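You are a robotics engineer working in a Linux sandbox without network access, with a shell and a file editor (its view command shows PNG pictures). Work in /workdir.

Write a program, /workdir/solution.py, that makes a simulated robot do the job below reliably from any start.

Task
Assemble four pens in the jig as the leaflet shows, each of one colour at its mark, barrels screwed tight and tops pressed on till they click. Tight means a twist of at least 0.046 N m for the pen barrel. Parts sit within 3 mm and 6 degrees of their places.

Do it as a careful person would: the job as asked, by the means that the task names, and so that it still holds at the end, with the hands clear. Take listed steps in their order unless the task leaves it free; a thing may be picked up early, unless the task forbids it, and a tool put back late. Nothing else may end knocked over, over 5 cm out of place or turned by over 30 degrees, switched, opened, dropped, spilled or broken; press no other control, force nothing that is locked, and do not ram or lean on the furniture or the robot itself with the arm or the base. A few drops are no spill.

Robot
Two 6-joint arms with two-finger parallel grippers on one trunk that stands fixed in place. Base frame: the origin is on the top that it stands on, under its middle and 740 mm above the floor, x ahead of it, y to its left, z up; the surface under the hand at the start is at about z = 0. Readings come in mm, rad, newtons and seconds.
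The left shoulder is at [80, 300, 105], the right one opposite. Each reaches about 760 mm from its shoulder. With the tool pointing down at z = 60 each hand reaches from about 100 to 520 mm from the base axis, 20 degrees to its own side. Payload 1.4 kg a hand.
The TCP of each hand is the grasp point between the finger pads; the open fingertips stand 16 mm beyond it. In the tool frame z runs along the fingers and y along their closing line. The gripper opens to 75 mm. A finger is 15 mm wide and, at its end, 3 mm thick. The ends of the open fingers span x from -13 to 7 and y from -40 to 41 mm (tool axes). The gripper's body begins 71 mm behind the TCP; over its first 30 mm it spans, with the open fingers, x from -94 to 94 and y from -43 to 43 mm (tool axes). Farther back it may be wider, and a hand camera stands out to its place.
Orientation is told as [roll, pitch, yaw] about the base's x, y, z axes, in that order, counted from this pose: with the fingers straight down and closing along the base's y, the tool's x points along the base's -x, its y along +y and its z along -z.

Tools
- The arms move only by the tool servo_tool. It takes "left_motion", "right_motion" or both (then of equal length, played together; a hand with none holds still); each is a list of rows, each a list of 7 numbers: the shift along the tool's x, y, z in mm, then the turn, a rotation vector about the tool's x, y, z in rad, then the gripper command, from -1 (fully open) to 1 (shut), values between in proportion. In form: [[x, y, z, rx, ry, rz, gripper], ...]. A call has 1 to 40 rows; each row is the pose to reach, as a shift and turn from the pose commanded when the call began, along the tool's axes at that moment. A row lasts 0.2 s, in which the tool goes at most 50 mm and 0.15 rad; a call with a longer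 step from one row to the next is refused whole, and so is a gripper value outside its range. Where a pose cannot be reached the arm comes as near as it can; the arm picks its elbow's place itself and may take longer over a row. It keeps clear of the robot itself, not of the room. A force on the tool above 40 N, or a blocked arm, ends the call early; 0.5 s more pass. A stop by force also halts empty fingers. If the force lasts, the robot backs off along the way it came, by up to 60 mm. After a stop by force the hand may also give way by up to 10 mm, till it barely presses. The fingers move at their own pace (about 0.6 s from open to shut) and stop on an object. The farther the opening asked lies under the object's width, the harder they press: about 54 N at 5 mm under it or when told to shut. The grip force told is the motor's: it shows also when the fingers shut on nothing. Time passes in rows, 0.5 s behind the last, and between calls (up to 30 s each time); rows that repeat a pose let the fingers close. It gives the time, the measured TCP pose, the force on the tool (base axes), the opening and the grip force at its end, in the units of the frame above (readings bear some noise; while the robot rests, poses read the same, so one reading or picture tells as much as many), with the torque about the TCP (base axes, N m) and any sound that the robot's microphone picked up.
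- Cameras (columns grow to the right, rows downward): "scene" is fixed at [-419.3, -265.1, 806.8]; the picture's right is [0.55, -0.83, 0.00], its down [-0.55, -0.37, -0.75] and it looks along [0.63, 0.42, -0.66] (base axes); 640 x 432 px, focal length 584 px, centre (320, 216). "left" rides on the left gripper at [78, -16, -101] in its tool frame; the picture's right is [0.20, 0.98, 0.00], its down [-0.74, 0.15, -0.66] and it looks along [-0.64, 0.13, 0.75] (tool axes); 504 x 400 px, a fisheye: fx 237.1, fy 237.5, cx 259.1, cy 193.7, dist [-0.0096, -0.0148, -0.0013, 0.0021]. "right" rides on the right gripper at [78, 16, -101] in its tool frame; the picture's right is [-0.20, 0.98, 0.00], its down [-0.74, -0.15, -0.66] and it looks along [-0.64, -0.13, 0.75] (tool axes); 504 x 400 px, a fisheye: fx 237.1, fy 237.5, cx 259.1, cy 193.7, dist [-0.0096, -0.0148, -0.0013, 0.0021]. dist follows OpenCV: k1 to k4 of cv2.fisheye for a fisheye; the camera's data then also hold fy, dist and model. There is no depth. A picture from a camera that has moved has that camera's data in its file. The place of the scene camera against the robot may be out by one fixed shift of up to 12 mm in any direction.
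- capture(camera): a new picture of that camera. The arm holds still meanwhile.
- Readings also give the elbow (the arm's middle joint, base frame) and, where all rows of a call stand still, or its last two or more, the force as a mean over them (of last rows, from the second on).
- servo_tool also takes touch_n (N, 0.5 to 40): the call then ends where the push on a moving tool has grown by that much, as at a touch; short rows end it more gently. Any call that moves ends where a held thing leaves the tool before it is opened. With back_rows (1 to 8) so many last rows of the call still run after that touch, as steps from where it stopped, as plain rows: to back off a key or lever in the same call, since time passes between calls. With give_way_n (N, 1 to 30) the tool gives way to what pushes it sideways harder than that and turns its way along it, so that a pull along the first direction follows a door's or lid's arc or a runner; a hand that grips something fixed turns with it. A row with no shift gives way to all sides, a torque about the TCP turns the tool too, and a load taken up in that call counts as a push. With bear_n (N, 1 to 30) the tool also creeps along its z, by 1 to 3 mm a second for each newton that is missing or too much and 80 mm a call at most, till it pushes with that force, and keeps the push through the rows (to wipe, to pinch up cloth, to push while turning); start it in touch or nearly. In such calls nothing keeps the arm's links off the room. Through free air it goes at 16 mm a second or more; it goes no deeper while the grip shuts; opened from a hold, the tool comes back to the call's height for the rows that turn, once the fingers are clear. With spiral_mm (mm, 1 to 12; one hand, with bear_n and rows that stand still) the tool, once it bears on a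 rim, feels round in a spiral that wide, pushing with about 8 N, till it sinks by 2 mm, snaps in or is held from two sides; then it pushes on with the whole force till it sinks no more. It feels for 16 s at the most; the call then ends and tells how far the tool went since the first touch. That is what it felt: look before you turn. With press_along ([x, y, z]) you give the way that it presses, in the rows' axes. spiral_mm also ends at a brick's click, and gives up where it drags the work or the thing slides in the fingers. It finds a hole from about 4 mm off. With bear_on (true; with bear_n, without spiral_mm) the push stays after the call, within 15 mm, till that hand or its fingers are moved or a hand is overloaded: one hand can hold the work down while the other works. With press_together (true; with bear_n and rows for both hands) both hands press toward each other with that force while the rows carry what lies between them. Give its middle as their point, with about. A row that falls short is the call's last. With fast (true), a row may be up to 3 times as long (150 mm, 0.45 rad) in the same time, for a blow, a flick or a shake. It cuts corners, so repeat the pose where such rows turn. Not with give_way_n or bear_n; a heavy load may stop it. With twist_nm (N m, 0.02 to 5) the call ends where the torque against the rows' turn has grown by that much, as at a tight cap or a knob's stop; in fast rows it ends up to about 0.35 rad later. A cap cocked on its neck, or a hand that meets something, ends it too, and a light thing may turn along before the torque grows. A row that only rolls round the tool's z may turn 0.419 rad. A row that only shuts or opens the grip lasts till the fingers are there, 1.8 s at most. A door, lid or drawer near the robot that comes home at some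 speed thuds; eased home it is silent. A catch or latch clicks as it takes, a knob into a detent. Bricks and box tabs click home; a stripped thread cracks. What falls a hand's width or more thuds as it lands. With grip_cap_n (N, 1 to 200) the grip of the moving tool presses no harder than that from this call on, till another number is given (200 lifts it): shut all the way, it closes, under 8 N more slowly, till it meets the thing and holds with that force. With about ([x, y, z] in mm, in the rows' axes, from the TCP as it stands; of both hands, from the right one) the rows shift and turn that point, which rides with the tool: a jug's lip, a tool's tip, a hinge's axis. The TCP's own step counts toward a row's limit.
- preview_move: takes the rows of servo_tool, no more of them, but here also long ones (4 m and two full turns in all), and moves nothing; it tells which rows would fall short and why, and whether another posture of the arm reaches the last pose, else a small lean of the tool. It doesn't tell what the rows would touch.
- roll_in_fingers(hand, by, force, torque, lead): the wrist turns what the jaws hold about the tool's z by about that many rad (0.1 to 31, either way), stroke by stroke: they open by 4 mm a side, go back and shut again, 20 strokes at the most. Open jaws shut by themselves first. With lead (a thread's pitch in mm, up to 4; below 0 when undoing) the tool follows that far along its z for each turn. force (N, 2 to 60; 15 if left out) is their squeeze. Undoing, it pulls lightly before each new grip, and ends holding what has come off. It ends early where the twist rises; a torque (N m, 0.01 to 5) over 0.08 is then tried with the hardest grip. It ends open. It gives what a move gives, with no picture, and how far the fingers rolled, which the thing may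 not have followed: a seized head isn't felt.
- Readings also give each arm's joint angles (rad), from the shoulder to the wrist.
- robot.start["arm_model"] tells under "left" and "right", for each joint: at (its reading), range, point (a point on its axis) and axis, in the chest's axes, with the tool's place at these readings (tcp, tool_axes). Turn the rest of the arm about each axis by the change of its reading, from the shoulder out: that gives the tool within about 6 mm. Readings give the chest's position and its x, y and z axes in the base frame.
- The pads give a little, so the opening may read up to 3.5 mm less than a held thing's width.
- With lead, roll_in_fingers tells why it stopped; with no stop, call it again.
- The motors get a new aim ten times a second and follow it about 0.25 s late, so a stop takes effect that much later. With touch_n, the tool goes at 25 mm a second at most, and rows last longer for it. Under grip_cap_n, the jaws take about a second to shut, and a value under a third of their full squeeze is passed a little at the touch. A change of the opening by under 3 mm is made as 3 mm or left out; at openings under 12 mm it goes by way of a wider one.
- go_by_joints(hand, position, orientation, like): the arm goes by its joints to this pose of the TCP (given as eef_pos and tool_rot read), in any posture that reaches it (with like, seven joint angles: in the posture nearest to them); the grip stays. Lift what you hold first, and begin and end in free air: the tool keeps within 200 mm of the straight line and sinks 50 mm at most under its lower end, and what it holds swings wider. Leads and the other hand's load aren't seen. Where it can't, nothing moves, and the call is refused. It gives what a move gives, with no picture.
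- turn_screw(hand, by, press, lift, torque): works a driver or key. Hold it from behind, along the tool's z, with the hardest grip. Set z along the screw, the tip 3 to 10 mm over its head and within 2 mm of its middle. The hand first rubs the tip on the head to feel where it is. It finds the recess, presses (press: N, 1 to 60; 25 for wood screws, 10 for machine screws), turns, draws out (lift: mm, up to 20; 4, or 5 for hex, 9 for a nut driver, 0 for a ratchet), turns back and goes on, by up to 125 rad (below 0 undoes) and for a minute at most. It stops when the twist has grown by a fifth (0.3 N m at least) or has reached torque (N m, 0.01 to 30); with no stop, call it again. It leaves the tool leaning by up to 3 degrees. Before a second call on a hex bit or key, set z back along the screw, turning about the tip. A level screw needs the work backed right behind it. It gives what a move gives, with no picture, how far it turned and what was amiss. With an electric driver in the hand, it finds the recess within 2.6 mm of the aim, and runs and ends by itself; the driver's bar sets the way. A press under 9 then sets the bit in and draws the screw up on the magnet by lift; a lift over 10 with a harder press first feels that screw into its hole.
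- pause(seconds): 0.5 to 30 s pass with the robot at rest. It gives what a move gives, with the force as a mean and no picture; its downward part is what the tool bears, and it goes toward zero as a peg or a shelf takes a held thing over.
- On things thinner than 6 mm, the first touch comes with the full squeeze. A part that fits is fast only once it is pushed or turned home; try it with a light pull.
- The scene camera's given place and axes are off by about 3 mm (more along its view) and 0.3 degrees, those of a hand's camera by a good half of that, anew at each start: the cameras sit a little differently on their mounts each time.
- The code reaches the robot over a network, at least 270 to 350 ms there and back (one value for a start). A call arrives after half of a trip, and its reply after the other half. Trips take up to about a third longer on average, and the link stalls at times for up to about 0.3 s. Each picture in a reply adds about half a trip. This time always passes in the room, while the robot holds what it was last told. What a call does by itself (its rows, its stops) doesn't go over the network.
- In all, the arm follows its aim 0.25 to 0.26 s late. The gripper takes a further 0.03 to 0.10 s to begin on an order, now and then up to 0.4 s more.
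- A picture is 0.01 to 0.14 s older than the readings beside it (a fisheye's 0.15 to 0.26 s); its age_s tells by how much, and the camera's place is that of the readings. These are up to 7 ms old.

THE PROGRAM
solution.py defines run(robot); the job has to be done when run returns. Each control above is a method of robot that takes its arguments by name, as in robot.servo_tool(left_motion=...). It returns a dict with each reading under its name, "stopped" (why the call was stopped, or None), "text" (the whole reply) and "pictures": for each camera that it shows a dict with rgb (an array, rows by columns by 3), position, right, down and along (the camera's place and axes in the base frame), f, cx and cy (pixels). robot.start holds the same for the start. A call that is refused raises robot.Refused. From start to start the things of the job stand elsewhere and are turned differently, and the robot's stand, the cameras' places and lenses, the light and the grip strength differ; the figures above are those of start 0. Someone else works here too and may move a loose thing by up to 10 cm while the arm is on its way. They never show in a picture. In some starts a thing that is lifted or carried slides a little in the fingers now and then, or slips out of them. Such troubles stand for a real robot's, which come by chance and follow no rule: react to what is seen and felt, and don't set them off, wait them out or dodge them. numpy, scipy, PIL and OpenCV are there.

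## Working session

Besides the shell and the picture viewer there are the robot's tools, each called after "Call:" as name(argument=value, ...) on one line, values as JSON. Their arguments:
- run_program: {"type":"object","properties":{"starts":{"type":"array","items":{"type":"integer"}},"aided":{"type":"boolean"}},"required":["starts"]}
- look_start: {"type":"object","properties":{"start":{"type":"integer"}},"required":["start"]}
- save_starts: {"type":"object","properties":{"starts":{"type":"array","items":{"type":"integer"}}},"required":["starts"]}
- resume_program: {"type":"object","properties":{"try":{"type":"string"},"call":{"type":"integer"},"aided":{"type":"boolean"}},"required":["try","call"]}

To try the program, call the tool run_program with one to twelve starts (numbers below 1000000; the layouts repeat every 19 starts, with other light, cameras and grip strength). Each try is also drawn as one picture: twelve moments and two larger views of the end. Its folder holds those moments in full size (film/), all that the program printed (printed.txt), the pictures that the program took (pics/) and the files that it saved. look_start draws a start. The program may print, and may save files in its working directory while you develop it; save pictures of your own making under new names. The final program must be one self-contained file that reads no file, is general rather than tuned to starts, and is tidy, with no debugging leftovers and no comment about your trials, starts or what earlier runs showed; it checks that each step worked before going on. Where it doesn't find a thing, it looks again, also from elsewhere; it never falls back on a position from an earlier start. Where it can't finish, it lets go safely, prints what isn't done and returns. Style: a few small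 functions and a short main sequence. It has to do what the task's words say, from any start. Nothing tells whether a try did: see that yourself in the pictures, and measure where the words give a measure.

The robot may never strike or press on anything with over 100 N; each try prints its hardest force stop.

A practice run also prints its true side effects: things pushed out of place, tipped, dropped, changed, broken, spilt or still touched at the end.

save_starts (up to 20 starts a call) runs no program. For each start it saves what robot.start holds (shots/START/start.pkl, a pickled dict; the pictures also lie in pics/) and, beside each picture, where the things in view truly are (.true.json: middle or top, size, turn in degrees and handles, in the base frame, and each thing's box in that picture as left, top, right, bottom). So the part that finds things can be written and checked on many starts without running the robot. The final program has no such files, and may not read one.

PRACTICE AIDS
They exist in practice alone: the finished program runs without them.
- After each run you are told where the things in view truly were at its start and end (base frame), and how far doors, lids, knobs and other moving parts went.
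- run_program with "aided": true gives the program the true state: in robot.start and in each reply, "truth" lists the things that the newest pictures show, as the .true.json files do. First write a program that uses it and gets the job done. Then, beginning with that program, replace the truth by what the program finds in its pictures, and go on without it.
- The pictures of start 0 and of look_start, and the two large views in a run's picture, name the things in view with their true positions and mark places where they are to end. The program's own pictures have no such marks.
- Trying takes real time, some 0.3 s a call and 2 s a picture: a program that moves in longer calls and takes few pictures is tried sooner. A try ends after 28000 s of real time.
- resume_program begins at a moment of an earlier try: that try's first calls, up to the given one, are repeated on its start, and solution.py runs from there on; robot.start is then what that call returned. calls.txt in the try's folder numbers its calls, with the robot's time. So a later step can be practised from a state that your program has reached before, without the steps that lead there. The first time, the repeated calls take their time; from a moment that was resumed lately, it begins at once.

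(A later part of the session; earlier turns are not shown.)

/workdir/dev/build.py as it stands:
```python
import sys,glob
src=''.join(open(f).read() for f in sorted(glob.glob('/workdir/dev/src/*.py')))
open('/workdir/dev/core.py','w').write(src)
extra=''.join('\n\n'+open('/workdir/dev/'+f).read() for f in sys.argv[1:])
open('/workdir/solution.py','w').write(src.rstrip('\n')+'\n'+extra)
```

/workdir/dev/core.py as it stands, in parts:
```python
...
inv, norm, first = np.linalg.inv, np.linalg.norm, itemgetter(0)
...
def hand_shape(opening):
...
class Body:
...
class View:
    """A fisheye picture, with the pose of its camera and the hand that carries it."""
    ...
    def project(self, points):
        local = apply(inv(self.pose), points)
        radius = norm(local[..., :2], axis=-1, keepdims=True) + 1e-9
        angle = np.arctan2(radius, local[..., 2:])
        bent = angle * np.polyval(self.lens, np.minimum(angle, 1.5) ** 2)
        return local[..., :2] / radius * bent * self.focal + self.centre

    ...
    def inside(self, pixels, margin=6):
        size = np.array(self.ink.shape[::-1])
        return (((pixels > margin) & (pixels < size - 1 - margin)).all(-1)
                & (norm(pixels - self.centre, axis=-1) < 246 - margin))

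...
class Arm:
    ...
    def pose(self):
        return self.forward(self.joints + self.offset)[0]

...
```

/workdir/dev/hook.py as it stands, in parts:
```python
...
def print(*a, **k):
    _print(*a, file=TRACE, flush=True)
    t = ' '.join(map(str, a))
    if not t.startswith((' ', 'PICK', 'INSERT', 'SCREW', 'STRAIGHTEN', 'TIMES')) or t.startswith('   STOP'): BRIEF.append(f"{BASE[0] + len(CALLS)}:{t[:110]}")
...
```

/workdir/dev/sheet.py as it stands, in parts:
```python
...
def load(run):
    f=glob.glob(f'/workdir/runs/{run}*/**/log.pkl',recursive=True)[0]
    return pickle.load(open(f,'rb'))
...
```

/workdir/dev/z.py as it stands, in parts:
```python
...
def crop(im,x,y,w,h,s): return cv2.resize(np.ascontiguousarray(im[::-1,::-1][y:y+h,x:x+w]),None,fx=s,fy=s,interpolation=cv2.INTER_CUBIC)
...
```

Call:
run_program(starts=[0,1,2,3,4,6,7,8,10,12,13,15], aided=true)

```text
start 0: the program ran to its end; ended at 328 s after 115 calls; force stops 0; side effects: none; picture: runs/028_start0/film.png
truly, at the start (base frame, mm): pen grip middle [305.0, 205.0, 33.0], turned -90.0 degrees; ink refill middle [254.0, 264.0, 52.0], turned -90.0 degrees; pen grip middle [205.0, 205.0, 33.0], turned -80.0 degrees; ink refill middle [354.0, 264.0, 52.0], turned -90.0 degrees; pen grip middle [355.0, 205.0, 33.0], turned -70.0 degrees; pen grip middle [255.0, 205.0, 33.0], turned -60.0 degrees; ink refill middle [304.0, 264.0, 52.0], turned -90.0 degrees; pen barrel middle [355.0, -160.0, 38.0], turned -90.0 degrees; pen top middle [205.0, -232.0, 42.0], turned -90.0 degrees; pen barrel middle [255.0, -160.0, 38.0], turned -90.0 degrees; pen top middle [305.0, -232.0, 42.0], turned -90.0 degrees; pen barrel middle [305.0, -160.0, 38.0], turned -90.0 degrees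; pen top middle [255.0, -232.0, 42.0], turned -90.0 degrees; pen barrel middle [205.0, -160.0, 38.0], turned -90.0 degrees; pen top middle [355.0, -232.0, 42.0], turned -90.0 degrees; large thumb nut middle [280.0, 430.0, 16.0], turned 90.0 degrees
truly, at the end (base frame, mm): pen grip middle [296.0, 45.0, 6.0], turned -137.0 degrees; ink refill middle [254.0, 264.0, 52.0], turned -90.0 degrees; pen grip middle [205.0, 205.0, 33.0], turned -80.0 degrees; ink refill middle [277.0, 139.0, 3.0], turned -101.0 degrees; pen grip middle [355.0, 205.0, 33.0], turned -70.0 degrees; ink refill middle [204.0, 264.0, 52.0], turned -90.0 degrees; pen grip middle [255.0, 205.0, 33.0], turned -60.0 degrees; ink refill middle [304.0, 264.0, 52.0], turned -90.0 degrees; pen barrel middle [355.0, -160.0, 38.0], turned -90.0 degrees; pen top middle [205.0, -232.0, 42.0], turned -90.0 degrees; pen barrel middle [255.0, -160.0, 38.0], turned -90.0 degrees; pen top middle [305.0, -232.0, 42.0], turned -90.0 degrees; pen barrel middle [305.0, -160.0, 38.0], turned -90.0 degrees; pen top middle [203.0, -190.0, 6.0], turned 76.0 degrees; pen barrel middle [220.0, -111.0, 35.0], turned -84.0 degrees; pen top middle [355.0, -232.0, 42.0], turned -90.0 degrees
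24:DROP blue grip 8 9 [243.39 102.31 173.95]; 48:DROP red refill 6 13 [312.37 114.78 215.61]; 75:DROP black barrel 5 8 [241.77 -79.28 197.65]; 106:DROP green top 6 18 [ 278.09 -143.97  186.22] | real 353

start 1: the program ran to its end; ended at 311 s after 104 calls; force stops 0; side effects: none; picture: runs/028_start1/film.png
truly, at the start (base frame, mm): pen grip middle [305.0, 205.0, 33.0], turned -90.0 degrees; ink refill middle [254.0, 264.0, 52.0], turned -90.0 degrees; pen grip middle [205.0, 205.0, 33.0], turned -80.0 degrees; ink refill middle [354.0, 264.0, 52.0], turned -90.0 degrees; pen grip middle [355.0, 205.0, 33.0], turned -70.0 degrees; pen grip middle [255.0, 205.0, 33.0], turned -60.0 degrees; ink refill middle [304.0, 264.0, 52.0], turned -90.0 degrees; pen barrel middle [355.0, -160.0, 38.0], turned -90.0 degrees; pen top middle [205.0, -232.0, 42.0], turned -90.0 degrees; pen barrel middle [255.0, -160.0, 38.0], turned -90.0 degrees; pen top middle [305.0, -232.0, 42.0], turned -90.0 degrees; pen barrel middle [305.0, -160.0, 38.0], turned -90.0 degrees; pen top middle [255.0, -232.0, 42.0], turned -90.0 degrees; pen barrel middle [205.0, -160.0, 38.0], turned -90.0 degrees; pen top middle [355.0, -232.0, 42.0], turned -90.0 degrees; large thumb nut middle [280.0, 430.0, 16.0], turned 90.0 degrees
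truly, at the end (base frame, mm): pen grip middle [305.0, 205.0, 33.0], turned -90.0 degrees; ink refill middle [254.0, 264.0, 52.0], turned -90.0 degrees; pen grip middle [144.0, 161.0, 6.0], turned -87.0 degrees; ink refill middle [354.0, 264.0, 52.0], turned -90.0 degrees; pen grip middle [355.0, 205.0, 33.0], turned -70.0 degrees; ink refill middle [204.0, 264.0, 52.0], turned -90.0 degrees; pen grip middle [255.0, 205.0, 33.0], turned -60.0 degrees; ink refill middle [290.0, 190.0, 33.0], turned -159.0 degrees; pen barrel middle [292.0, 32.0, 35.0], turned -71.0 degrees; pen top middle [205.0, -232.0, 42.0], turned -90.0 degrees; pen barrel middle [255.0, -160.0, 38.0], turned -88.0 degrees; pen top middle [305.0, -232.0, 42.0], turned -90.0 degrees; pen barrel middle [305.0, -160.0, 38.0], turned -90.0 degrees; pen top middle [258.0, -178.0, 36.0], turned 143.0 degrees; pen barrel middle [205.0, -160.0, 38.0], turned -90.0 degrees; pen top middle [355.0, -232.0, 42.0], turned -90.0 degrees
30:DROP red grip 4 20 [225.51 167.07 182.09]; 50:DROP black refill 2 19 [324.13 202.37 221.13]; 69:DROP blue barrel 16 21 [267.16  69.58 201.06]; 95:DROP green top 5 18 [ 274.1  -153.62  188.12] | real 331

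start 2: the program ran to its end; ended at 359 s after 119 calls; force stops 0; side effects: none; picture: runs/028_start2/film.png
truly, at the start (base frame, mm): pen grip middle [355.0, 155.0, 33.0], turned -90.0 degrees; ink refill middle [304.0, 214.0, 52.0], turned -90.0 degrees; pen grip middle [255.0, 155.0, 33.0], turned -80.0 degrees; ink refill middle [404.0, 214.0, 52.0], turned -90.0 degrees; pen grip middle [405.0, 155.0, 33.0], turned -70.0 degrees; ink refill middle [254.0, 214.0, 52.0], turned -90.0 degrees; pen grip middle [305.0, 155.0, 33.0], turned -60.0 degrees; ink refill middle [354.0, 214.0, 52.0], turned -90.0 degrees; pen barrel middle [405.0, -210.0, 38.0], turned -90.0 degrees; pen top middle [255.0, -282.0, 42.0], turned -90.0 degrees; pen barrel middle [305.0, -210.0, 38.0], turned -90.0 degrees; pen top middle [355.0, -282.0, 42.0], turned -90.0 degrees; pen barrel middle [355.0, -210.0, 38.0], turned -90.0 degrees; pen top middle [305.0, -282.0, 42.0], turned -90.0 degrees; pen barrel middle [255.0, -210.0, 38.0], turned -90.0 degrees; pen top middle [405.0, -282.0, 42.0], turned -90.0 degrees
truly, at the end (base frame, mm): pen grip middle [355.0, 153.0, 32.0], turned -90.0 degrees; ink refill middle [304.0, 214.0, 52.0], turned -90.0 degrees; pen grip middle [255.0, 155.0, 33.0], turned -80.0 degrees; ink refill middle [404.0, 214.0, 52.0], turned -90.0 degrees; pen grip middle [405.0, 155.0, 33.0], turned -70.0 degrees; ink refill middle [261.0, 78.0, 7.0], turned 121.0 degrees; pen grip middle [305.0, 155.0, 33.0], turned -60.0 degrees; ink refill middle [354.0, 214.0, 52.0], turned -90.0 degrees; pen barrel middle [405.0, -210.0, 38.0], turned -91.0 degrees; pen top middle [255.0, -282.0, 42.0], turned -90.0 degrees; pen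 barrel middle [305.0, -210.0, 38.0], turned -90.0 degrees; pen top middle [439.0, -291.0, 7.0], turned -172.0 degrees; pen barrel middle [355.0, -210.0, 38.0], turned -89.0 degrees; pen top middle [305.0, -282.0, 42.0], turned -90.0 degrees; pen barrel middle [273.0, -163.0, 35.0], turned -90.0 degrees; pen top middle [405.0, -282.0, 42.0], turned -90.0 degrees
38:DROP blue grip 2 8 [329.61  99.22 169.19]; 58:DROP green refill 6 18 [301.98 107.16 231.77]; 84:DROP black barrel 6 9 [ 285.13 -127.65  197.2 ]; 110:DROP red top 6 19 [ 364.15 -168.94  182.07] | real 367

start 3: the program ran to its end; ended at 315 s after 104 calls; force stops 0; side effects: none; picture: runs/028_start3/film.png
truly, at the start (base frame, mm): pen grip middle [255.0, 205.0, 33.0], turned -90.0 degrees; ink refill middle [204.0, 264.0, 52.0], turned -90.0 degrees; ink refill middle [304.0, 264.0, 52.0], turned -90.0 degrees; pen grip middle [305.0, 205.0, 33.0], turned -70.0 degrees; ink refill middle [254.0, 264.0, 52.0], turned -90.0 degrees; pen barrel middle [305.0, -160.0, 38.0], turned -90.0 degrees; pen top middle [155.0, -232.0, 42.0], turned -90.0 degrees; pen barrel middle [205.0, -160.0, 38.0], turned -90.0 degrees; pen top middle [255.0, -232.0, 42.0], turned -90.0 degrees; pen barrel middle [255.0, -160.0, 38.0], turned -90.0 degrees; pen top middle [205.0, -232.0, 42.0], turned -90.0 degrees; pen barrel middle [155.0, -160.0, 38.0], turned -90.0 degrees; pen top middle [305.0, -232.0, 42.0], turned -90.0 degrees; large thumb nut middle [230.0, 430.0, 16.0], turned 90.0 degrees; leaflet middle [491.0, -51.0, 133.0], turned -87.0 degrees; large thumb nut middle [170.0, 430.0, 16.0], turned 90.0 degrees
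truly, at the end (base frame, mm): pen grip middle [255.0, 205.0, 33.0], turned -90.0 degrees; ink refill middle [204.0, 264.0, 52.0], turned -90.0 degrees; pen grip middle [109.0, 89.0, 6.0], turned 33.0 degrees; ink refill middle [304.0, 264.0, 52.0], turned -90.0 degrees; pen grip middle [305.0, 205.0, 33.0], turned -70.0 degrees; ink refill middle [155.0, 266.0, 52.0], turned -91.0 degrees; pen grip middle [203.0, 205.0, 33.0], turned -59.0 degrees; ink refill middle [173.0, 245.0, 33.0], turned 75.0 degrees; pen barrel middle [305.0, -160.0, 38.0], turned -90.0 degrees; pen top middle [391.0, -93.0, 8.0], turned 5.0 degrees; pen barrel middle [205.0, -160.0, 38.0], turned -90.0 degrees; pen top middle [255.0, -232.0, 42.0], turned -90.0 degrees; pen barrel middle [248.0, -100.0, 7.0], turned -179.0 degrees; pen top middle [205.0, -232.0, 42.0], turned -90.0 degrees; pen barrel middle [155.0, -160.0, 38.0], turned -90.0 degrees; pen top middle [305.0, -232.0, 42.0], turned -90.0 degrees
24:DROP red grip 6 20 [165.09 153.37 184.84]; 44:DROP black refill 6 21 [277.23 155.06 229.34]; 65:DROP green barrel 3 11 [237.41 -85.52 194.53]; 93:DROP blue top 20 37 [204.76 -22.28 215.79] | real 353

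start 4: the program ran to its end; ended at 333 s after 110 calls; force stops 0; side effects: none; picture: runs/028_start4/film.png
truly, at the start (base frame, mm): pen grip middle [355.0, 155.0, 33.0], turned -90.0 degrees; ink refill middle [304.0, 214.0, 52.0], turned -90.0 degrees; pen grip middle [255.0, 155.0, 33.0], turned -80.0 degrees; ink refill middle [404.0, 214.0, 52.0], turned -90.0 degrees; pen grip middle [405.0, 155.0, 33.0], turned -70.0 degrees; ink refill middle [254.0, 214.0, 52.0], turned -90.0 degrees; pen grip middle [305.0, 155.0, 33.0], turned -60.0 degrees; ink refill middle [354.0, 214.0, 52.0], turned -90.0 degrees; pen barrel middle [405.0, -210.0, 38.0], turned -90.0 degrees; pen top middle [255.0, -282.0, 42.0], turned -90.0 degrees; pen barrel middle [305.0, -210.0, 38.0], turned -90.0 degrees; pen top middle [355.0, -282.0, 42.0], turned -90.0 degrees; pen barrel middle [355.0, -210.0, 38.0], turned -90.0 degrees; pen top middle [305.0, -282.0, 42.0], turned -90.0 degrees; pen barrel middle [255.0, -210.0, 38.0], turned -90.0 degrees; pen top middle [405.0, -282.0, 42.0], turned -90.0 degrees
truly, at the end (base frame, mm): pen grip middle [355.0, 155.0, 33.0], turned -90.0 degrees; ink refill middle [304.0, 214.0, 52.0], turned -90.0 degrees; pen grip middle [305.0, 101.0, 6.0], turned -124.0 degrees; ink refill middle [404.0, 214.0, 52.0], turned -90.0 degrees; pen grip middle [405.0, 155.0, 33.0], turned -70.0 degrees; ink refill middle [254.0, 214.0, 52.0], turned -90.0 degrees; pen grip middle [305.0, 155.0, 33.0], turned -60.0 degrees; ink refill middle [351.0, 3.0, 3.0], turned 30.0 degrees; pen barrel middle [358.0, -84.0, 7.0], turned -130.0 degrees; pen top middle [255.0, -282.0, 42.0], turned -90.0 degrees; pen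 barrel middle [305.0, -210.0, 38.0], turned -90.0 degrees; pen top middle [355.0, -282.0, 42.0], turned -90.0 degrees; pen barrel middle [355.0, -210.0, 38.0], turned -90.0 degrees; pen top middle [339.0, 67.0, 6.0], turned -26.0 degrees; pen barrel middle [255.0, -210.0, 38.0], turned -90.0 degrees; pen top middle [405.0, -282.0, 42.0], turned -90.0 degrees
26:DROP red grip 5 13 [280.27  78.73 180.84]; 47:DROP black refill 16 20 [309.25 -76.64 222.96]; 75:DROP blue barrel 7 16 [366.32 -44.72 195.75]; 101:DROP green top 12 17 [305.   -94.5  187.62] | real 346

start 6: the program ran to its end; ended at 405 s after 124 calls; force stops 0; side effects: none; picture: runs/028_start6/film.png
truly, at the start (base frame, mm): pen grip middle [355.0, 305.0, 33.0], turned -90.0 degrees; ink refill middle [304.0, 364.0, 52.0], turned -90.0 degrees; pen grip middle [255.0, 305.0, 33.0], turned -80.0 degrees; ink refill middle [404.0, 364.0, 52.0], turned -90.0 degrees; pen grip middle [405.0, 305.0, 33.0], turned -70.0 degrees; ink refill middle [254.0, 364.0, 52.0], turned -90.0 degrees; pen grip middle [305.0, 305.0, 33.0], turned -60.0 degrees; ink refill middle [354.0, 364.0, 52.0], turned -90.0 degrees; pen barrel middle [405.0, -60.0, 38.0], turned -90.0 degrees; pen top middle [255.0, -132.0, 42.0], turned -90.0 degrees; pen barrel middle [305.0, -60.0, 38.0], turned -90.0 degrees; pen top middle [355.0, -132.0, 42.0], turned -90.0 degrees; pen barrel middle [355.0, -60.0, 38.0], turned -90.0 degrees; pen top middle [305.0, -132.0, 42.0], turned -90.0 degrees; pen barrel middle [255.0, -60.0, 38.0], turned -90.0 degrees; pen top middle [405.0, -132.0, 42.0], turned -90.0 degrees
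truly, at the end (base frame, mm): pen grip middle [355.0, 305.0, 33.0], turned -90.0 degrees; ink refill middle [304.0, 364.0, 52.0], turned -90.0 degrees; pen grip middle [385.0, 159.0, 6.0], turned 2.0 degrees; ink refill middle [404.0, 364.0, 52.0], turned -90.0 degrees; pen grip middle [405.0, 305.0, 33.0], turned -70.0 degrees; ink refill middle [254.0, 364.0, 52.0], turned -90.0 degrees; pen grip middle [305.0, 305.0, 33.0], turned -60.0 degrees; ink refill middle [262.0, 25.0, 7.0], turned 11.0 degrees; pen barrel middle [405.0, -60.0, 38.0], turned -90.0 degrees; pen top middle [338.0, 185.0, 6.0], turned -174.0 degrees; pen barrel middle [305.0, -60.0, 38.0], turned -90.0 degrees; pen top middle [355.0, -132.0, 42.0], turned -90.0 degrees; pen barrel middle [389.0, -94.0, 7.0], turned 80.0 degrees; pen top middle [305.0, -132.0, 42.0], turned -90.0 degrees; pen barrel middle [255.0, -60.0, 38.0], turned -90.0 degrees; pen top middle [405.0, -132.0, 42.0], turned -90.0 degrees
33:DROP red grip 7 12 [287.83 174.89 172.97]; 57:DROP black refill 17 18 [277.14  19.98 217.64]; 85:DROP green barrel 2 15 [340.15 -37.22 197.13]; 113:DROP blue top 10 30 [311.27   0.07 187.59] | real 450

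start 7: the program ran to its end; ended at 355 s after 118 calls; force stops 0; side effects: none; picture: runs/028_start7/film.png
truly, at the start (base frame, mm): pen grip middle [305.0, 205.0, 33.0], turned -90.0 degrees; ink refill middle [254.0, 264.0, 52.0], turned -90.0 degrees; pen grip middle [205.0, 205.0, 33.0], turned -80.0 degrees; ink refill middle [354.0, 264.0, 52.0], turned -90.0 degrees; pen grip middle [355.0, 205.0, 33.0], turned -70.0 degrees; ink refill middle [204.0, 264.0, 52.0], turned -90.0 degrees; pen grip middle [255.0, 205.0, 33.0], turned -60.0 degrees; ink refill middle [304.0, 264.0, 52.0], turned -90.0 degrees; pen barrel middle [355.0, -160.0, 38.0], turned -90.0 degrees; pen top middle [205.0, -232.0, 42.0], turned -90.0 degrees; pen barrel middle [255.0, -160.0, 38.0], turned -90.0 degrees; pen top middle [305.0, -232.0, 42.0], turned -90.0 degrees; pen barrel middle [305.0, -160.0, 38.0], turned -90.0 degrees; pen top middle [255.0, -232.0, 42.0], turned -90.0 degrees; pen barrel middle [205.0, -160.0, 38.0], turned -90.0 degrees; pen top middle [355.0, -232.0, 42.0], turned -90.0 degrees
truly, at the end (base frame, mm): pen grip middle [304.0, 207.0, 33.0], turned -89.0 degrees; ink refill middle [254.0, 264.0, 52.0], turned -90.0 degrees; pen grip middle [205.0, 205.0, 33.0], turned -80.0 degrees; ink refill middle [294.0, 116.0, 3.0], turned -127.0 degrees; pen grip middle [272.0, 10.0, 8.0], turned 60.0 degrees; ink refill middle [204.0, 264.0, 52.0], turned -90.0 degrees; pen grip middle [253.0, 205.0, 33.0], turned -60.0 degrees; ink refill middle [304.0, 264.0, 52.0], turned -90.0 degrees; pen barrel middle [284.0, 73.0, 9.0], turned -91.0 degrees; pen top middle [205.0, -232.0, 42.0], turned -90.0 degrees; pen barrel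 middle [255.0, -160.0, 38.0], turned -90.0 degrees; pen top middle [305.0, -232.0, 42.0], turned -90.0 degrees; pen barrel middle [305.0, -160.0, 38.0], turned -90.0 degrees; pen top middle [255.0, -232.0, 42.0], turned -90.0 degrees; pen barrel middle [205.0, -160.0, 38.0], turned -90.0 degrees; pen top middle [304.0, -4.0, 7.0], turned -175.0 degrees
30:DROP green grip 2 12 [341.75 123.23 174.37]; 54:DROP red refill 5 13 [316.68 131.53 217.87]; 85:DROP blue barrel 17 20 [247.53  91.09 201.54]; 109:DROP black top 7 14 [ 294.75 -115.32  179.02] | real 362

start 8: the program ran to its end; ended at 329 s after 107 calls; force stops 0; side effects: none; picture: runs/028_start8/film.png
truly, at the start (base frame, mm): pen grip middle [355.0, 155.0, 33.0], turned -90.0 degrees; ink refill middle [304.0, 214.0, 52.0], turned -90.0 degrees; pen grip middle [255.0, 155.0, 33.0], turned -80.0 degrees; ink refill middle [404.0, 214.0, 52.0], turned -90.0 degrees; pen grip middle [405.0, 155.0, 33.0], turned -70.0 degrees; ink refill middle [254.0, 214.0, 52.0], turned -90.0 degrees; pen grip middle [305.0, 155.0, 33.0], turned -60.0 degrees; ink refill middle [354.0, 214.0, 52.0], turned -90.0 degrees; pen barrel middle [405.0, -210.0, 38.0], turned -90.0 degrees; pen top middle [255.0, -282.0, 42.0], turned -90.0 degrees; pen barrel middle [305.0, -210.0, 38.0], turned -90.0 degrees; pen top middle [355.0, -282.0, 42.0], turned -90.0 degrees; pen barrel middle [355.0, -210.0, 38.0], turned -90.0 degrees; pen top middle [305.0, -282.0, 42.0], turned -90.0 degrees; pen barrel middle [255.0, -210.0, 38.0], turned -90.0 degrees; pen top middle [405.0, -282.0, 42.0], turned -90.0 degrees
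truly, at the end (base frame, mm): pen grip middle [355.0, 155.0, 33.0], turned -90.0 degrees; ink refill middle [304.0, 214.0, 52.0], turned -90.0 degrees; pen grip middle [255.0, 155.0, 33.0], turned -80.0 degrees; ink refill middle [404.0, 214.0, 52.0], turned -90.0 degrees; pen grip middle [250.0, 58.0, 10.0], turned 111.0 degrees; ink refill middle [254.0, 214.0, 52.0], turned -90.0 degrees; pen grip middle [305.0, 155.0, 33.0], turned -60.0 degrees; ink refill middle [314.0, -12.0, 6.0], turned -61.0 degrees; pen barrel middle [324.0, -94.0, 7.0], turned -21.0 degrees; pen top middle [255.0, -282.0, 42.0], turned -90.0 degrees; pen barrel middle [305.0, -210.0, 38.0], turned -90.0 degrees; pen top middle [406.0, -255.0, 7.0], turned -71.0 degrees; pen barrel middle [355.0, -210.0, 38.0], turned -90.0 degrees; pen top middle [305.0, -282.0, 42.0], turned -90.0 degrees; pen barrel middle [255.0, -210.0, 38.0], turned -90.0 degrees; pen top middle [405.0, -282.0, 42.0], turned -90.0 degrees
26:DROP green grip 8 10 [282.23 -65.36 176.95]; 54:DROP black refill 14 18 [307.94 -84.43 219.85]; 76:DROP blue barrel 3 16 [ 394.15 -131.73  196.19]; 98:DROP red top 6 19 [ 361.38 -173.95  181.56] | real 356

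start 10: the program ran to its end; ended at 333 s after 115 calls; force stops 0; side effects: none; picture: runs/028_start10/film.png
truly, at the start (base frame, mm): pen grip middle [255.0, 205.0, 33.0], turned -90.0 degrees; ink refill middle [204.0, 264.0, 52.0], turned -90.0 degrees; pen grip middle [155.0, 205.0, 33.0], turned -80.0 degrees; ink refill middle [304.0, 264.0, 52.0], turned -90.0 degrees; pen grip middle [305.0, 205.0, 33.0], turned -70.0 degrees; ink refill middle [154.0, 264.0, 52.0], turned -90.0 degrees; pen grip middle [205.0, 205.0, 33.0], turned -60.0 degrees; ink refill middle [254.0, 264.0, 52.0], turned -90.0 degrees; pen barrel middle [305.0, -160.0, 38.0], turned -90.0 degrees; pen top middle [155.0, -232.0, 42.0], turned -90.0 degrees; pen barrel middle [205.0, -160.0, 38.0], turned -90.0 degrees; pen top middle [255.0, -232.0, 42.0], turned -90.0 degrees; pen barrel middle [255.0, -160.0, 38.0], turned -90.0 degrees; pen top middle [205.0, -232.0, 42.0], turned -90.0 degrees; pen barrel middle [155.0, -160.0, 38.0], turned -90.0 degrees; pen top middle [305.0, -232.0, 42.0], turned -90.0 degrees
truly, at the end (base frame, mm): pen grip middle [233.0, 62.0, 6.0], turned -137.0 degrees; ink refill middle [204.0, 264.0, 52.0], turned -90.0 degrees; pen grip middle [155.0, 205.0, 33.0], turned -80.0 degrees; ink refill middle [304.0, 264.0, 52.0], turned -90.0 degrees; pen grip middle [305.0, 205.0, 33.0], turned -70.0 degrees; ink refill middle [154.0, 264.0, 52.0], turned -90.0 degrees; pen grip middle [205.0, 205.0, 33.0], turned -60.0 degrees; ink refill middle [209.0, 38.0, 6.0], turned 30.0 degrees; pen barrel middle [305.0, -160.0, 38.0], turned -90.0 degrees; pen top middle [155.0, -232.0, 42.0], turned -90.0 degrees; pen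 barrel middle [205.0, -160.0, 38.0], turned -90.0 degrees; pen top middle [256.0, -88.0, 8.0], turned 178.0 degrees; pen barrel middle [240.0, -80.0, 7.0], turned 178.0 degrees; pen top middle [205.0, -232.0, 42.0], turned -90.0 degrees; pen barrel middle [155.0, -160.0, 38.0], turned -90.0 degrees; pen top middle [305.0, -232.0, 42.0], turned -90.0 degrees
26:DROP blue grip 7 11 [204.56 119.04 170.25]; 54:DROP black refill 16 21 [226.16 -19.05 221.82]; 79:DROP green barrel 3 11 [241.98 -90.24 197.41]; 106:DROP red top 3 23 [ 274.97 -181.23  180.76] | real 354

start 12: the program ran to its end; ended at 332 s after 108 calls; force stops 0; side effects: none; picture: runs/028_start12/film.png
truly, at the start (base frame, mm): pen grip middle [355.0, 205.0, 33.0], turned -90.0 degrees; ink refill middle [304.0, 264.0, 52.0], turned -90.0 degrees; pen grip middle [255.0, 205.0, 33.0], turned -80.0 degrees; ink refill middle [404.0, 264.0, 52.0], turned -90.0 degrees; pen grip middle [405.0, 205.0, 33.0], turned -70.0 degrees; ink refill middle [254.0, 264.0, 52.0], turned -90.0 degrees; pen grip middle [305.0, 205.0, 33.0], turned -60.0 degrees; ink refill middle [354.0, 264.0, 52.0], turned -90.0 degrees; pen barrel middle [405.0, -160.0, 38.0], turned -90.0 degrees; pen top middle [255.0, -232.0, 42.0], turned -90.0 degrees; pen barrel middle [305.0, -160.0, 38.0], turned -90.0 degrees; pen top middle [355.0, -232.0, 42.0], turned -90.0 degrees; pen barrel middle [355.0, -160.0, 38.0], turned -90.0 degrees; pen top middle [305.0, -232.0, 42.0], turned -90.0 degrees; pen barrel middle [255.0, -160.0, 38.0], turned -90.0 degrees; pen top middle [405.0, -232.0, 42.0], turned -90.0 degrees
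truly, at the end (base frame, mm): pen grip middle [333.0, 155.0, 6.0], turned -58.0 degrees; ink refill middle [304.0, 264.0, 52.0], turned -90.0 degrees; pen grip middle [255.0, 205.0, 33.0], turned -80.0 degrees; ink refill middle [404.0, 264.0, 52.0], turned -90.0 degrees; pen grip middle [405.0, 205.0, 33.0], turned -70.0 degrees; ink refill middle [254.0, 264.0, 52.0], turned -90.0 degrees; pen grip middle [305.0, 205.0, 33.0], turned -60.0 degrees; ink refill middle [325.0, 60.0, 5.0], turned -99.0 degrees; pen barrel middle [405.0, -160.0, 38.0], turned -90.0 degrees; pen top middle [255.0, -232.0, 42.0], turned -90.0 degrees; pen barrel middle [305.0, -160.0, 38.0], turned -90.0 degrees; pen top middle [369.0, -89.0, 6.0], turned -57.0 degrees; pen barrel middle [336.0, -79.0, 7.0], turned 168.0 degrees; pen top middle [305.0, -232.0, 42.0], turned -90.0 degrees; pen barrel middle [255.0, -160.0, 38.0], turned -90.0 degrees; pen top middle [405.0, -232.0, 42.0], turned -90.0 degrees
28:DROP blue grip 7 10 [294.13 105.92 168.61]; 48:DROP black refill 14 18 [308.44 -36.56 222.25]; 74:DROP green barrel 3 10 [329.31 -88.23 194.14]; 99:DROP red top 3 20 [ 363.02 -171.73  180.24] | real 351

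start 13: the program ran to its end; ended at 321 s after 110 calls; force stops 0; side effects: none; picture: runs/028_start13/film.png
truly, at the start (base frame, mm): pen grip middle [305.0, 255.0, 33.0], turned -90.0 degrees; ink refill middle [254.0, 314.0, 52.0], turned -90.0 degrees; pen grip middle [205.0, 255.0, 33.0], turned -80.0 degrees; ink refill middle [354.0, 314.0, 52.0], turned -90.0 degrees; pen grip middle [355.0, 255.0, 33.0], turned -70.0 degrees; ink refill middle [204.0, 314.0, 52.0], turned -90.0 degrees; pen grip middle [255.0, 255.0, 33.0], turned -60.0 degrees; ink refill middle [304.0, 314.0, 52.0], turned -90.0 degrees; pen barrel middle [355.0, -110.0, 38.0], turned -90.0 degrees; pen top middle [205.0, -182.0, 42.0], turned -90.0 degrees; pen barrel middle [255.0, -110.0, 38.0], turned -90.0 degrees; pen top middle [305.0, -182.0, 42.0], turned -90.0 degrees; pen barrel middle [305.0, -110.0, 38.0], turned -90.0 degrees; pen top middle [255.0, -182.0, 42.0], turned -90.0 degrees; pen barrel middle [205.0, -110.0, 38.0], turned -90.0 degrees; pen top middle [355.0, -182.0, 42.0], turned -90.0 degrees
truly, at the end (base frame, mm): pen grip middle [305.0, 255.0, 33.0], turned -90.0 degrees; ink refill middle [214.0, 174.0, 7.0], turned 128.0 degrees; pen grip middle [148.0, -16.0, 6.0], turned -73.0 degrees; ink refill middle [354.0, 314.0, 52.0], turned -90.0 degrees; pen grip middle [355.0, 255.0, 33.0], turned -70.0 degrees; ink refill middle [204.0, 314.0, 52.0], turned -90.0 degrees; pen grip middle [255.0, 255.0, 33.0], turned -60.0 degrees; ink refill middle [304.0, 314.0, 52.0], turned -90.0 degrees; pen barrel middle [355.0, -110.0, 38.0], turned -90.0 degrees; pen top middle [205.0, -182.0, 42.0], turned -90.0 degrees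; pen barrel middle [255.0, -110.0, 38.0], turned -90.0 degrees; pen top middle [305.0, -182.0, 42.0], turned -90.0 degrees; pen barrel middle [305.0, -110.0, 38.0], turned -90.0 degrees; pen top middle [255.0, -182.0, 42.0], turned -90.0 degrees; pen barrel middle [228.0, -56.0, 35.0], turned -72.0 degrees; pen top middle [355.0, -182.0, 42.0], turned -90.0 degrees
34:DROP red grip 19 23 [227.31 116.73 175.67]; 54:DROP blue refill 10 13 [235.48 164.72 216.28]; 77:DROP black barrel 8 9 [226.95 -14.49 198.1 ]; 101:DROP green top 1 19 [ 262.42 -152.22  179.16] | real 330

start 15: the program ran to its end; ended at 449 s after 128 calls; force stops 0; side effects: none; picture: runs/028_start15/film.png
truly, at the start (base frame, mm): pen grip middle [355.0, 155.0, 33.0], turned -90.0 degrees; ink refill middle [304.0, 214.0, 52.0], turned -90.0 degrees; pen grip middle [255.0, 155.0, 33.0], turned -80.0 degrees; ink refill middle [404.0, 214.0, 52.0], turned -90.0 degrees; pen grip middle [405.0, 155.0, 33.0], turned -70.0 degrees; ink refill middle [254.0, 214.0, 52.0], turned -90.0 degrees; pen grip middle [305.0, 155.0, 33.0], turned -60.0 degrees; ink refill middle [354.0, 214.0, 52.0], turned -90.0 degrees; pen barrel middle [405.0, -210.0, 38.0], turned -90.0 degrees; pen top middle [255.0, -282.0, 42.0], turned -90.0 degrees; pen barrel middle [305.0, -210.0, 38.0], turned -90.0 degrees; pen top middle [355.0, -282.0, 42.0], turned -90.0 degrees; pen barrel middle [355.0, -210.0, 38.0], turned -90.0 degrees; pen top middle [305.0, -282.0, 42.0], turned -90.0 degrees; pen barrel middle [255.0, -210.0, 38.0], turned -90.0 degrees; pen top middle [405.0, -282.0, 42.0], turned -90.0 degrees
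truly, at the end (base frame, mm): pen grip middle [355.0, 155.0, 33.0], turned -90.0 degrees; ink refill middle [304.0, 214.0, 52.0], turned -90.0 degrees; pen grip middle [255.0, 155.0, 33.0], turned -80.0 degrees; ink refill middle [473.0, 200.0, 3.0], turned 148.0 degrees; pen grip middle [406.0, 154.0, 33.0], turned -70.0 degrees; ink refill middle [254.0, 214.0, 52.0], turned -90.0 degrees; pen grip middle [359.0, 118.0, 6.0], turned 76.0 degrees; ink refill middle [354.0, 214.0, 52.0], turned -90.0 degrees; pen barrel middle [507.0, -167.0, 7.0], turned -163.0 degrees; pen top middle [255.0, -282.0, 42.0], turned -90.0 degrees; pen barrel middle [305.0, -210.0, 38.0], turned -90.0 degrees; pen top middle [355.0, -282.0, 42.0], turned -90.0 degrees; pen barrel middle [355.0, -210.0, 38.0], turned -90.0 degrees; pen top middle [346.0, 107.0, 9.0], turned -43.0 degrees; pen barrel middle [255.0, -210.0, 38.0], turned -90.0 degrees; pen top middle [405.0, -282.0, 42.0], turned -90.0 degrees
38:DROP black grip 4 17 [325.12  68.18 179.3 ]; 64:DROP red refill 4 11 [354.53  92.15 216.95]; 87:DROP blue barrel 2 16 [ 397.47 -134.61  193.86]; 119:DROP green top 13 17 [296.01 -83.   189.95] | real 536
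```

```bash
cd /workdir/dev; python3 build.py; cat > fl1.py <<'E'
import pickle,glob,sys
from core import *
from PIL import Image, ImageDraw
np.set_printoptions(suppress=True,precision=1,linewidth=200)
def cases():
    for d in sorted(glob.glob('/workdir/runs/028_*')):
        L=[e for e in pickle.load(open(d+'/log.pkl','rb'))['log']]
        tags=list(dict.fromkeys(e['tag'] for e in L if e['tag'].startswith('lost')))
        for t in tags:
            E=[e for e in L if e['tag']==t and 'spot' in e]
            _,colour,kind=t.split()
            T=[x for e in E for x in (e['views'][0]['truth'] or [])+(e.get('scene_truth') or []) if kind in x['name']]
            racked=[p[:3,3] for k,kd,c,p in E[0]['bodies'] if kd==kind and c!=colour]
            T=[x for x in T if x['tilt']>20 or min(norm((r-x['centre'])[:2]) for r in racked)>28]
            yield d.split('_')[-1],colour,kind,E,(T[0] if T else None)
def view_of(v):
    return View(v['picture'],v['pose'].copy(),Body('hand','black',hand_shape(v['width']),v['hand'].copy()))
if __name__=='__main__':
    tiles={}
    for s,colour,kind,E,T in cases():
        print(s,colour,kind,E[0]['spot'],T and (T['centre'],T['yaw'],T['tilt'],T['foot_top_z']))
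        if not T: continue
        best=None
        for e in E:
            v=view_of(e['views'][0]); p=v.project(np.array([T['centre']],float))
            shown=any(kind in x['name'] and norm(np.array(x['centre'])-T['centre'])<3 for x in e['views'][0]['truth'] or [])
            d=norm(v.pose[:3,3]-T['centre'])+1000*(not v.inside(p,25)[0])+500*(not shown)
            if best is None or d<best[0]: best=(d,v,p[0])
        d,v,p=best
        im=Image.fromarray(v.picture['rgb']).crop((int(p[0])-60,int(p[1])-60,int(p[0])+60,int(p[1])+60)).resize((240,240),Image.BICUBIC)
        ImageDraw.Draw(im).text((3,3),f"{s} {colour} {kind} t{T['tilt']}",fill=(255,255,0))
        tiles.setdefault(kind,[]).append(im)
    ims=sum(tiles.values(),[])
    S=Image.new('RGB',(240*8,240*((len(ims)+7)//8)))
    for k,t in enumerate(ims): S.paste(t,(240*(k%8),240*(k//8)))
    S.save('/tmp/a.png')
E
python3 fl1.py
```

```text
start0 blue grip [243.4 102.3 173.9] ([296.0, 45.0, 6.0], -137.0, 90, [0.0, 13.0])
start0 red refill [312.4 114.8 215.6] ([277.0, 139.0, 3.0], -101.0, 90, [-1.0, 6.0])
start0 black barrel [241.8 -79.3 197.7] ([220.0, -111.0, 35.0], -84.0, 0, [0.0, 70.0])
start0 green top [ 278.1 -144.   186.2] ([203.0, -190.0, 6.0], 76.0, 90, [-5.0, 16.0])
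start1 red grip [225.5 167.1 182.1] ([144.0, 161.0, 6.0], -87.0, 90, [-3.0, 16.0])
start1 black refill [324.1 202.4 221.1] ([290.0, 190.0, 33.0], -159.0, 90, [29.0, 36.0])
start1 blue barrel [267.2  69.6 201.1] ([292.0, 32.0, 35.0], -71.0, 0, [0.0, 70.0])
start1 green top [ 274.1 -153.6  188.1] ([258.0, -178.0, 36.0], 143.0, 89, [25.0, 46.0])
start10 blue grip [204.6 119.  170.3] ([233.0, 62.0, 6.0], -149.0, 90, [0.0, 13.0])
start10 black refill [226.2 -19.1 221.8] ([209.0, 38.0, 6.0], 30.0, 84, [-3.0, 15.0])
start10 green barrel [242.  -90.2 197.4] ([252.0, -80.0, 7.0], -2.0, 90, [-1.0, 15.0])
start10 red top [ 275.  -181.2  180.8] ([256.0, -88.0, 8.0], 178.0, 90, [-3.0, 18.0])
start12 blue grip [294.1 105.9 168.6] ([333.0, 155.0, 6.0], -58.0, 90, [-3.0, 16.0])
start12 black refill [308.4 -36.6 222.3] ([325.0, 60.0, 5.0], -99.0, 86, [-2.0, 13.0])
start12 green barrel [329.3 -88.2 194.1] ([357.0, -84.0, 7.0], -13.0, 90, [-2.0, 16.0])
start12 red top [ 363.  -171.7  180.2] ([369.0, -89.0, 6.0], -57.0, 90, [-5.0, 16.0])
start13 red grip [227.3 116.7 175.7] ([148.0, -16.0, 6.0], -73.0, 90, [-3.0, 16.0])
start13 blue refill [235.5 164.7 216.3] ([214.0, 174.0, 7.0], 128.0, 90, [3.0, 10.0])
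start13 black barrel [226.9 -14.5 198.1] ([228.0, -56.0, 35.0], -72.0, 0, [0.0, 70.0])
start13 green top [ 262.4 -152.2  179.2] ([255.0, -182.0, 42.0], -90.0, 0, [15.0, 69.0])
start15 black grip [325.1  68.2 179.3] ([358.0, 118.0, 6.0], 74.0, 90, [-3.0, 16.0])
start15 red refill [354.5  92.2 217. ] ([473.0, 200.0, 3.0], 148.0, 90, [-1.0, 6.0])
start15 blue barrel [ 397.5 -134.6  193.9] ([507.0, -167.0, 7.0], -163.0, 90, [-3.0, 16.0])
start15 green top [296.  -83.  189.9] ([346.0, 107.0, 9.0], -43.0, 91, [-3.0, 20.0])
start2 blue grip [329.6  99.2 169.2] ([355.0, 153.0, 32.0], -90.0, 15, [2.0, 63.0])
start2 green refill [302.  107.2 231.8] ([261.0, 78.0, 7.0], 121.0, 90, [3.0, 10.0])
start2 black barrel [ 285.1 -127.7  197.2] ([273.0, -163.0, 35.0], -90.0, 0, [0.0, 70.0])
start2 red top [ 364.1 -168.9  182.1] ([439.0, -291.0, 7.0], -172.0, 90, [-1.0, 15.0])
start3 red grip [165.1 153.4 184.8] ([109.0, 89.0, 6.0], 33.0, 90, [-3.0, 16.0])
start3 black refill [277.2 155.1 229.3] ([173.0, 245.0, 33.0], 75.0, 90, [29.0, 37.0])
start3 green barrel [237.4 -85.5 194.5] ([248.0, -100.0, 7.0], -179.0, 90, [0.0, 14.0])
start3 blue top [204.8 -22.3 215.8] ([391.0, -93.0, 8.0], 5.0, 90, [-3.0, 19.0])
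start4 red grip [280.3  78.7 180.8] ([305.0, 101.0, 6.0], -125.0, 90, [-3.0, 16.0])
start4 black refill [309.3 -76.6 223. ] ([351.0, 3.0, 3.0], 30.0, 90, [-1.0, 6.0])
start4 blue barrel [366.3 -44.7 195.8] ([358.0, -84.0, 7.0], -130.0, 90, [-3.0, 16.0])
start4 green top [305.  -94.5 187.6] ([339.0, 67.0, 6.0], -26.0, 86, [-5.0, 17.0])
start6 red grip [287.8 174.9 173. ] ([384.0, 159.0, 6.0], 1.0, 90, [-3.0, 16.0])
start6 black refill [277.1  20.  217.6] ([262.0, 25.0, 7.0], 11.0, 90, [3.0, 10.0])
start6 green barrel [340.1 -37.2 197.1] ([389.0, -94.0, 7.0], 80.0, 90, [-3.0, 16.0])
start6 blue top [311.3   0.1 187.6] ([338.0, 185.0, 6.0], -174.0, 90, [-5.0, 16.0])
start7 green grip [341.7 123.2 174.4] ([272.0, 10.0, 8.0], 60.0, 82, [-6.0, 21.0])
start7 red refill [316.7 131.5 217.9] ([294.0, 116.0, 3.0], -127.0, 90, [-1.0, 7.0])
start7 blue barrel [247.5  91.1 201.5] ([284.0, 73.0, 9.0], -91.0, 94, [-2.0, 20.0])
start7 black top [ 294.7 -115.3  179. ] ([304.0, -4.0, 7.0], -175.0, 90, [-1.0, 15.0])
start8 green grip [282.2 -65.4 177. ] ([269.0, 20.0, 34.0], 94.0, 180, [4.0, 64.0])
start8 black refill [307.9 -84.4 219.9] ([314.0, -12.0, 6.0], -61.0, 85, [-2.0, 14.0])
start8 blue barrel [ 394.2 -131.7  196.2] ([324.0, -94.0, 7.0], -21.0, 90, [0.0, 14.0])
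start8 red top [ 361.4 -174.   181.6] ([406.0, -255.0, 7.0], -71.0, 90, [0.0, 14.0])
```

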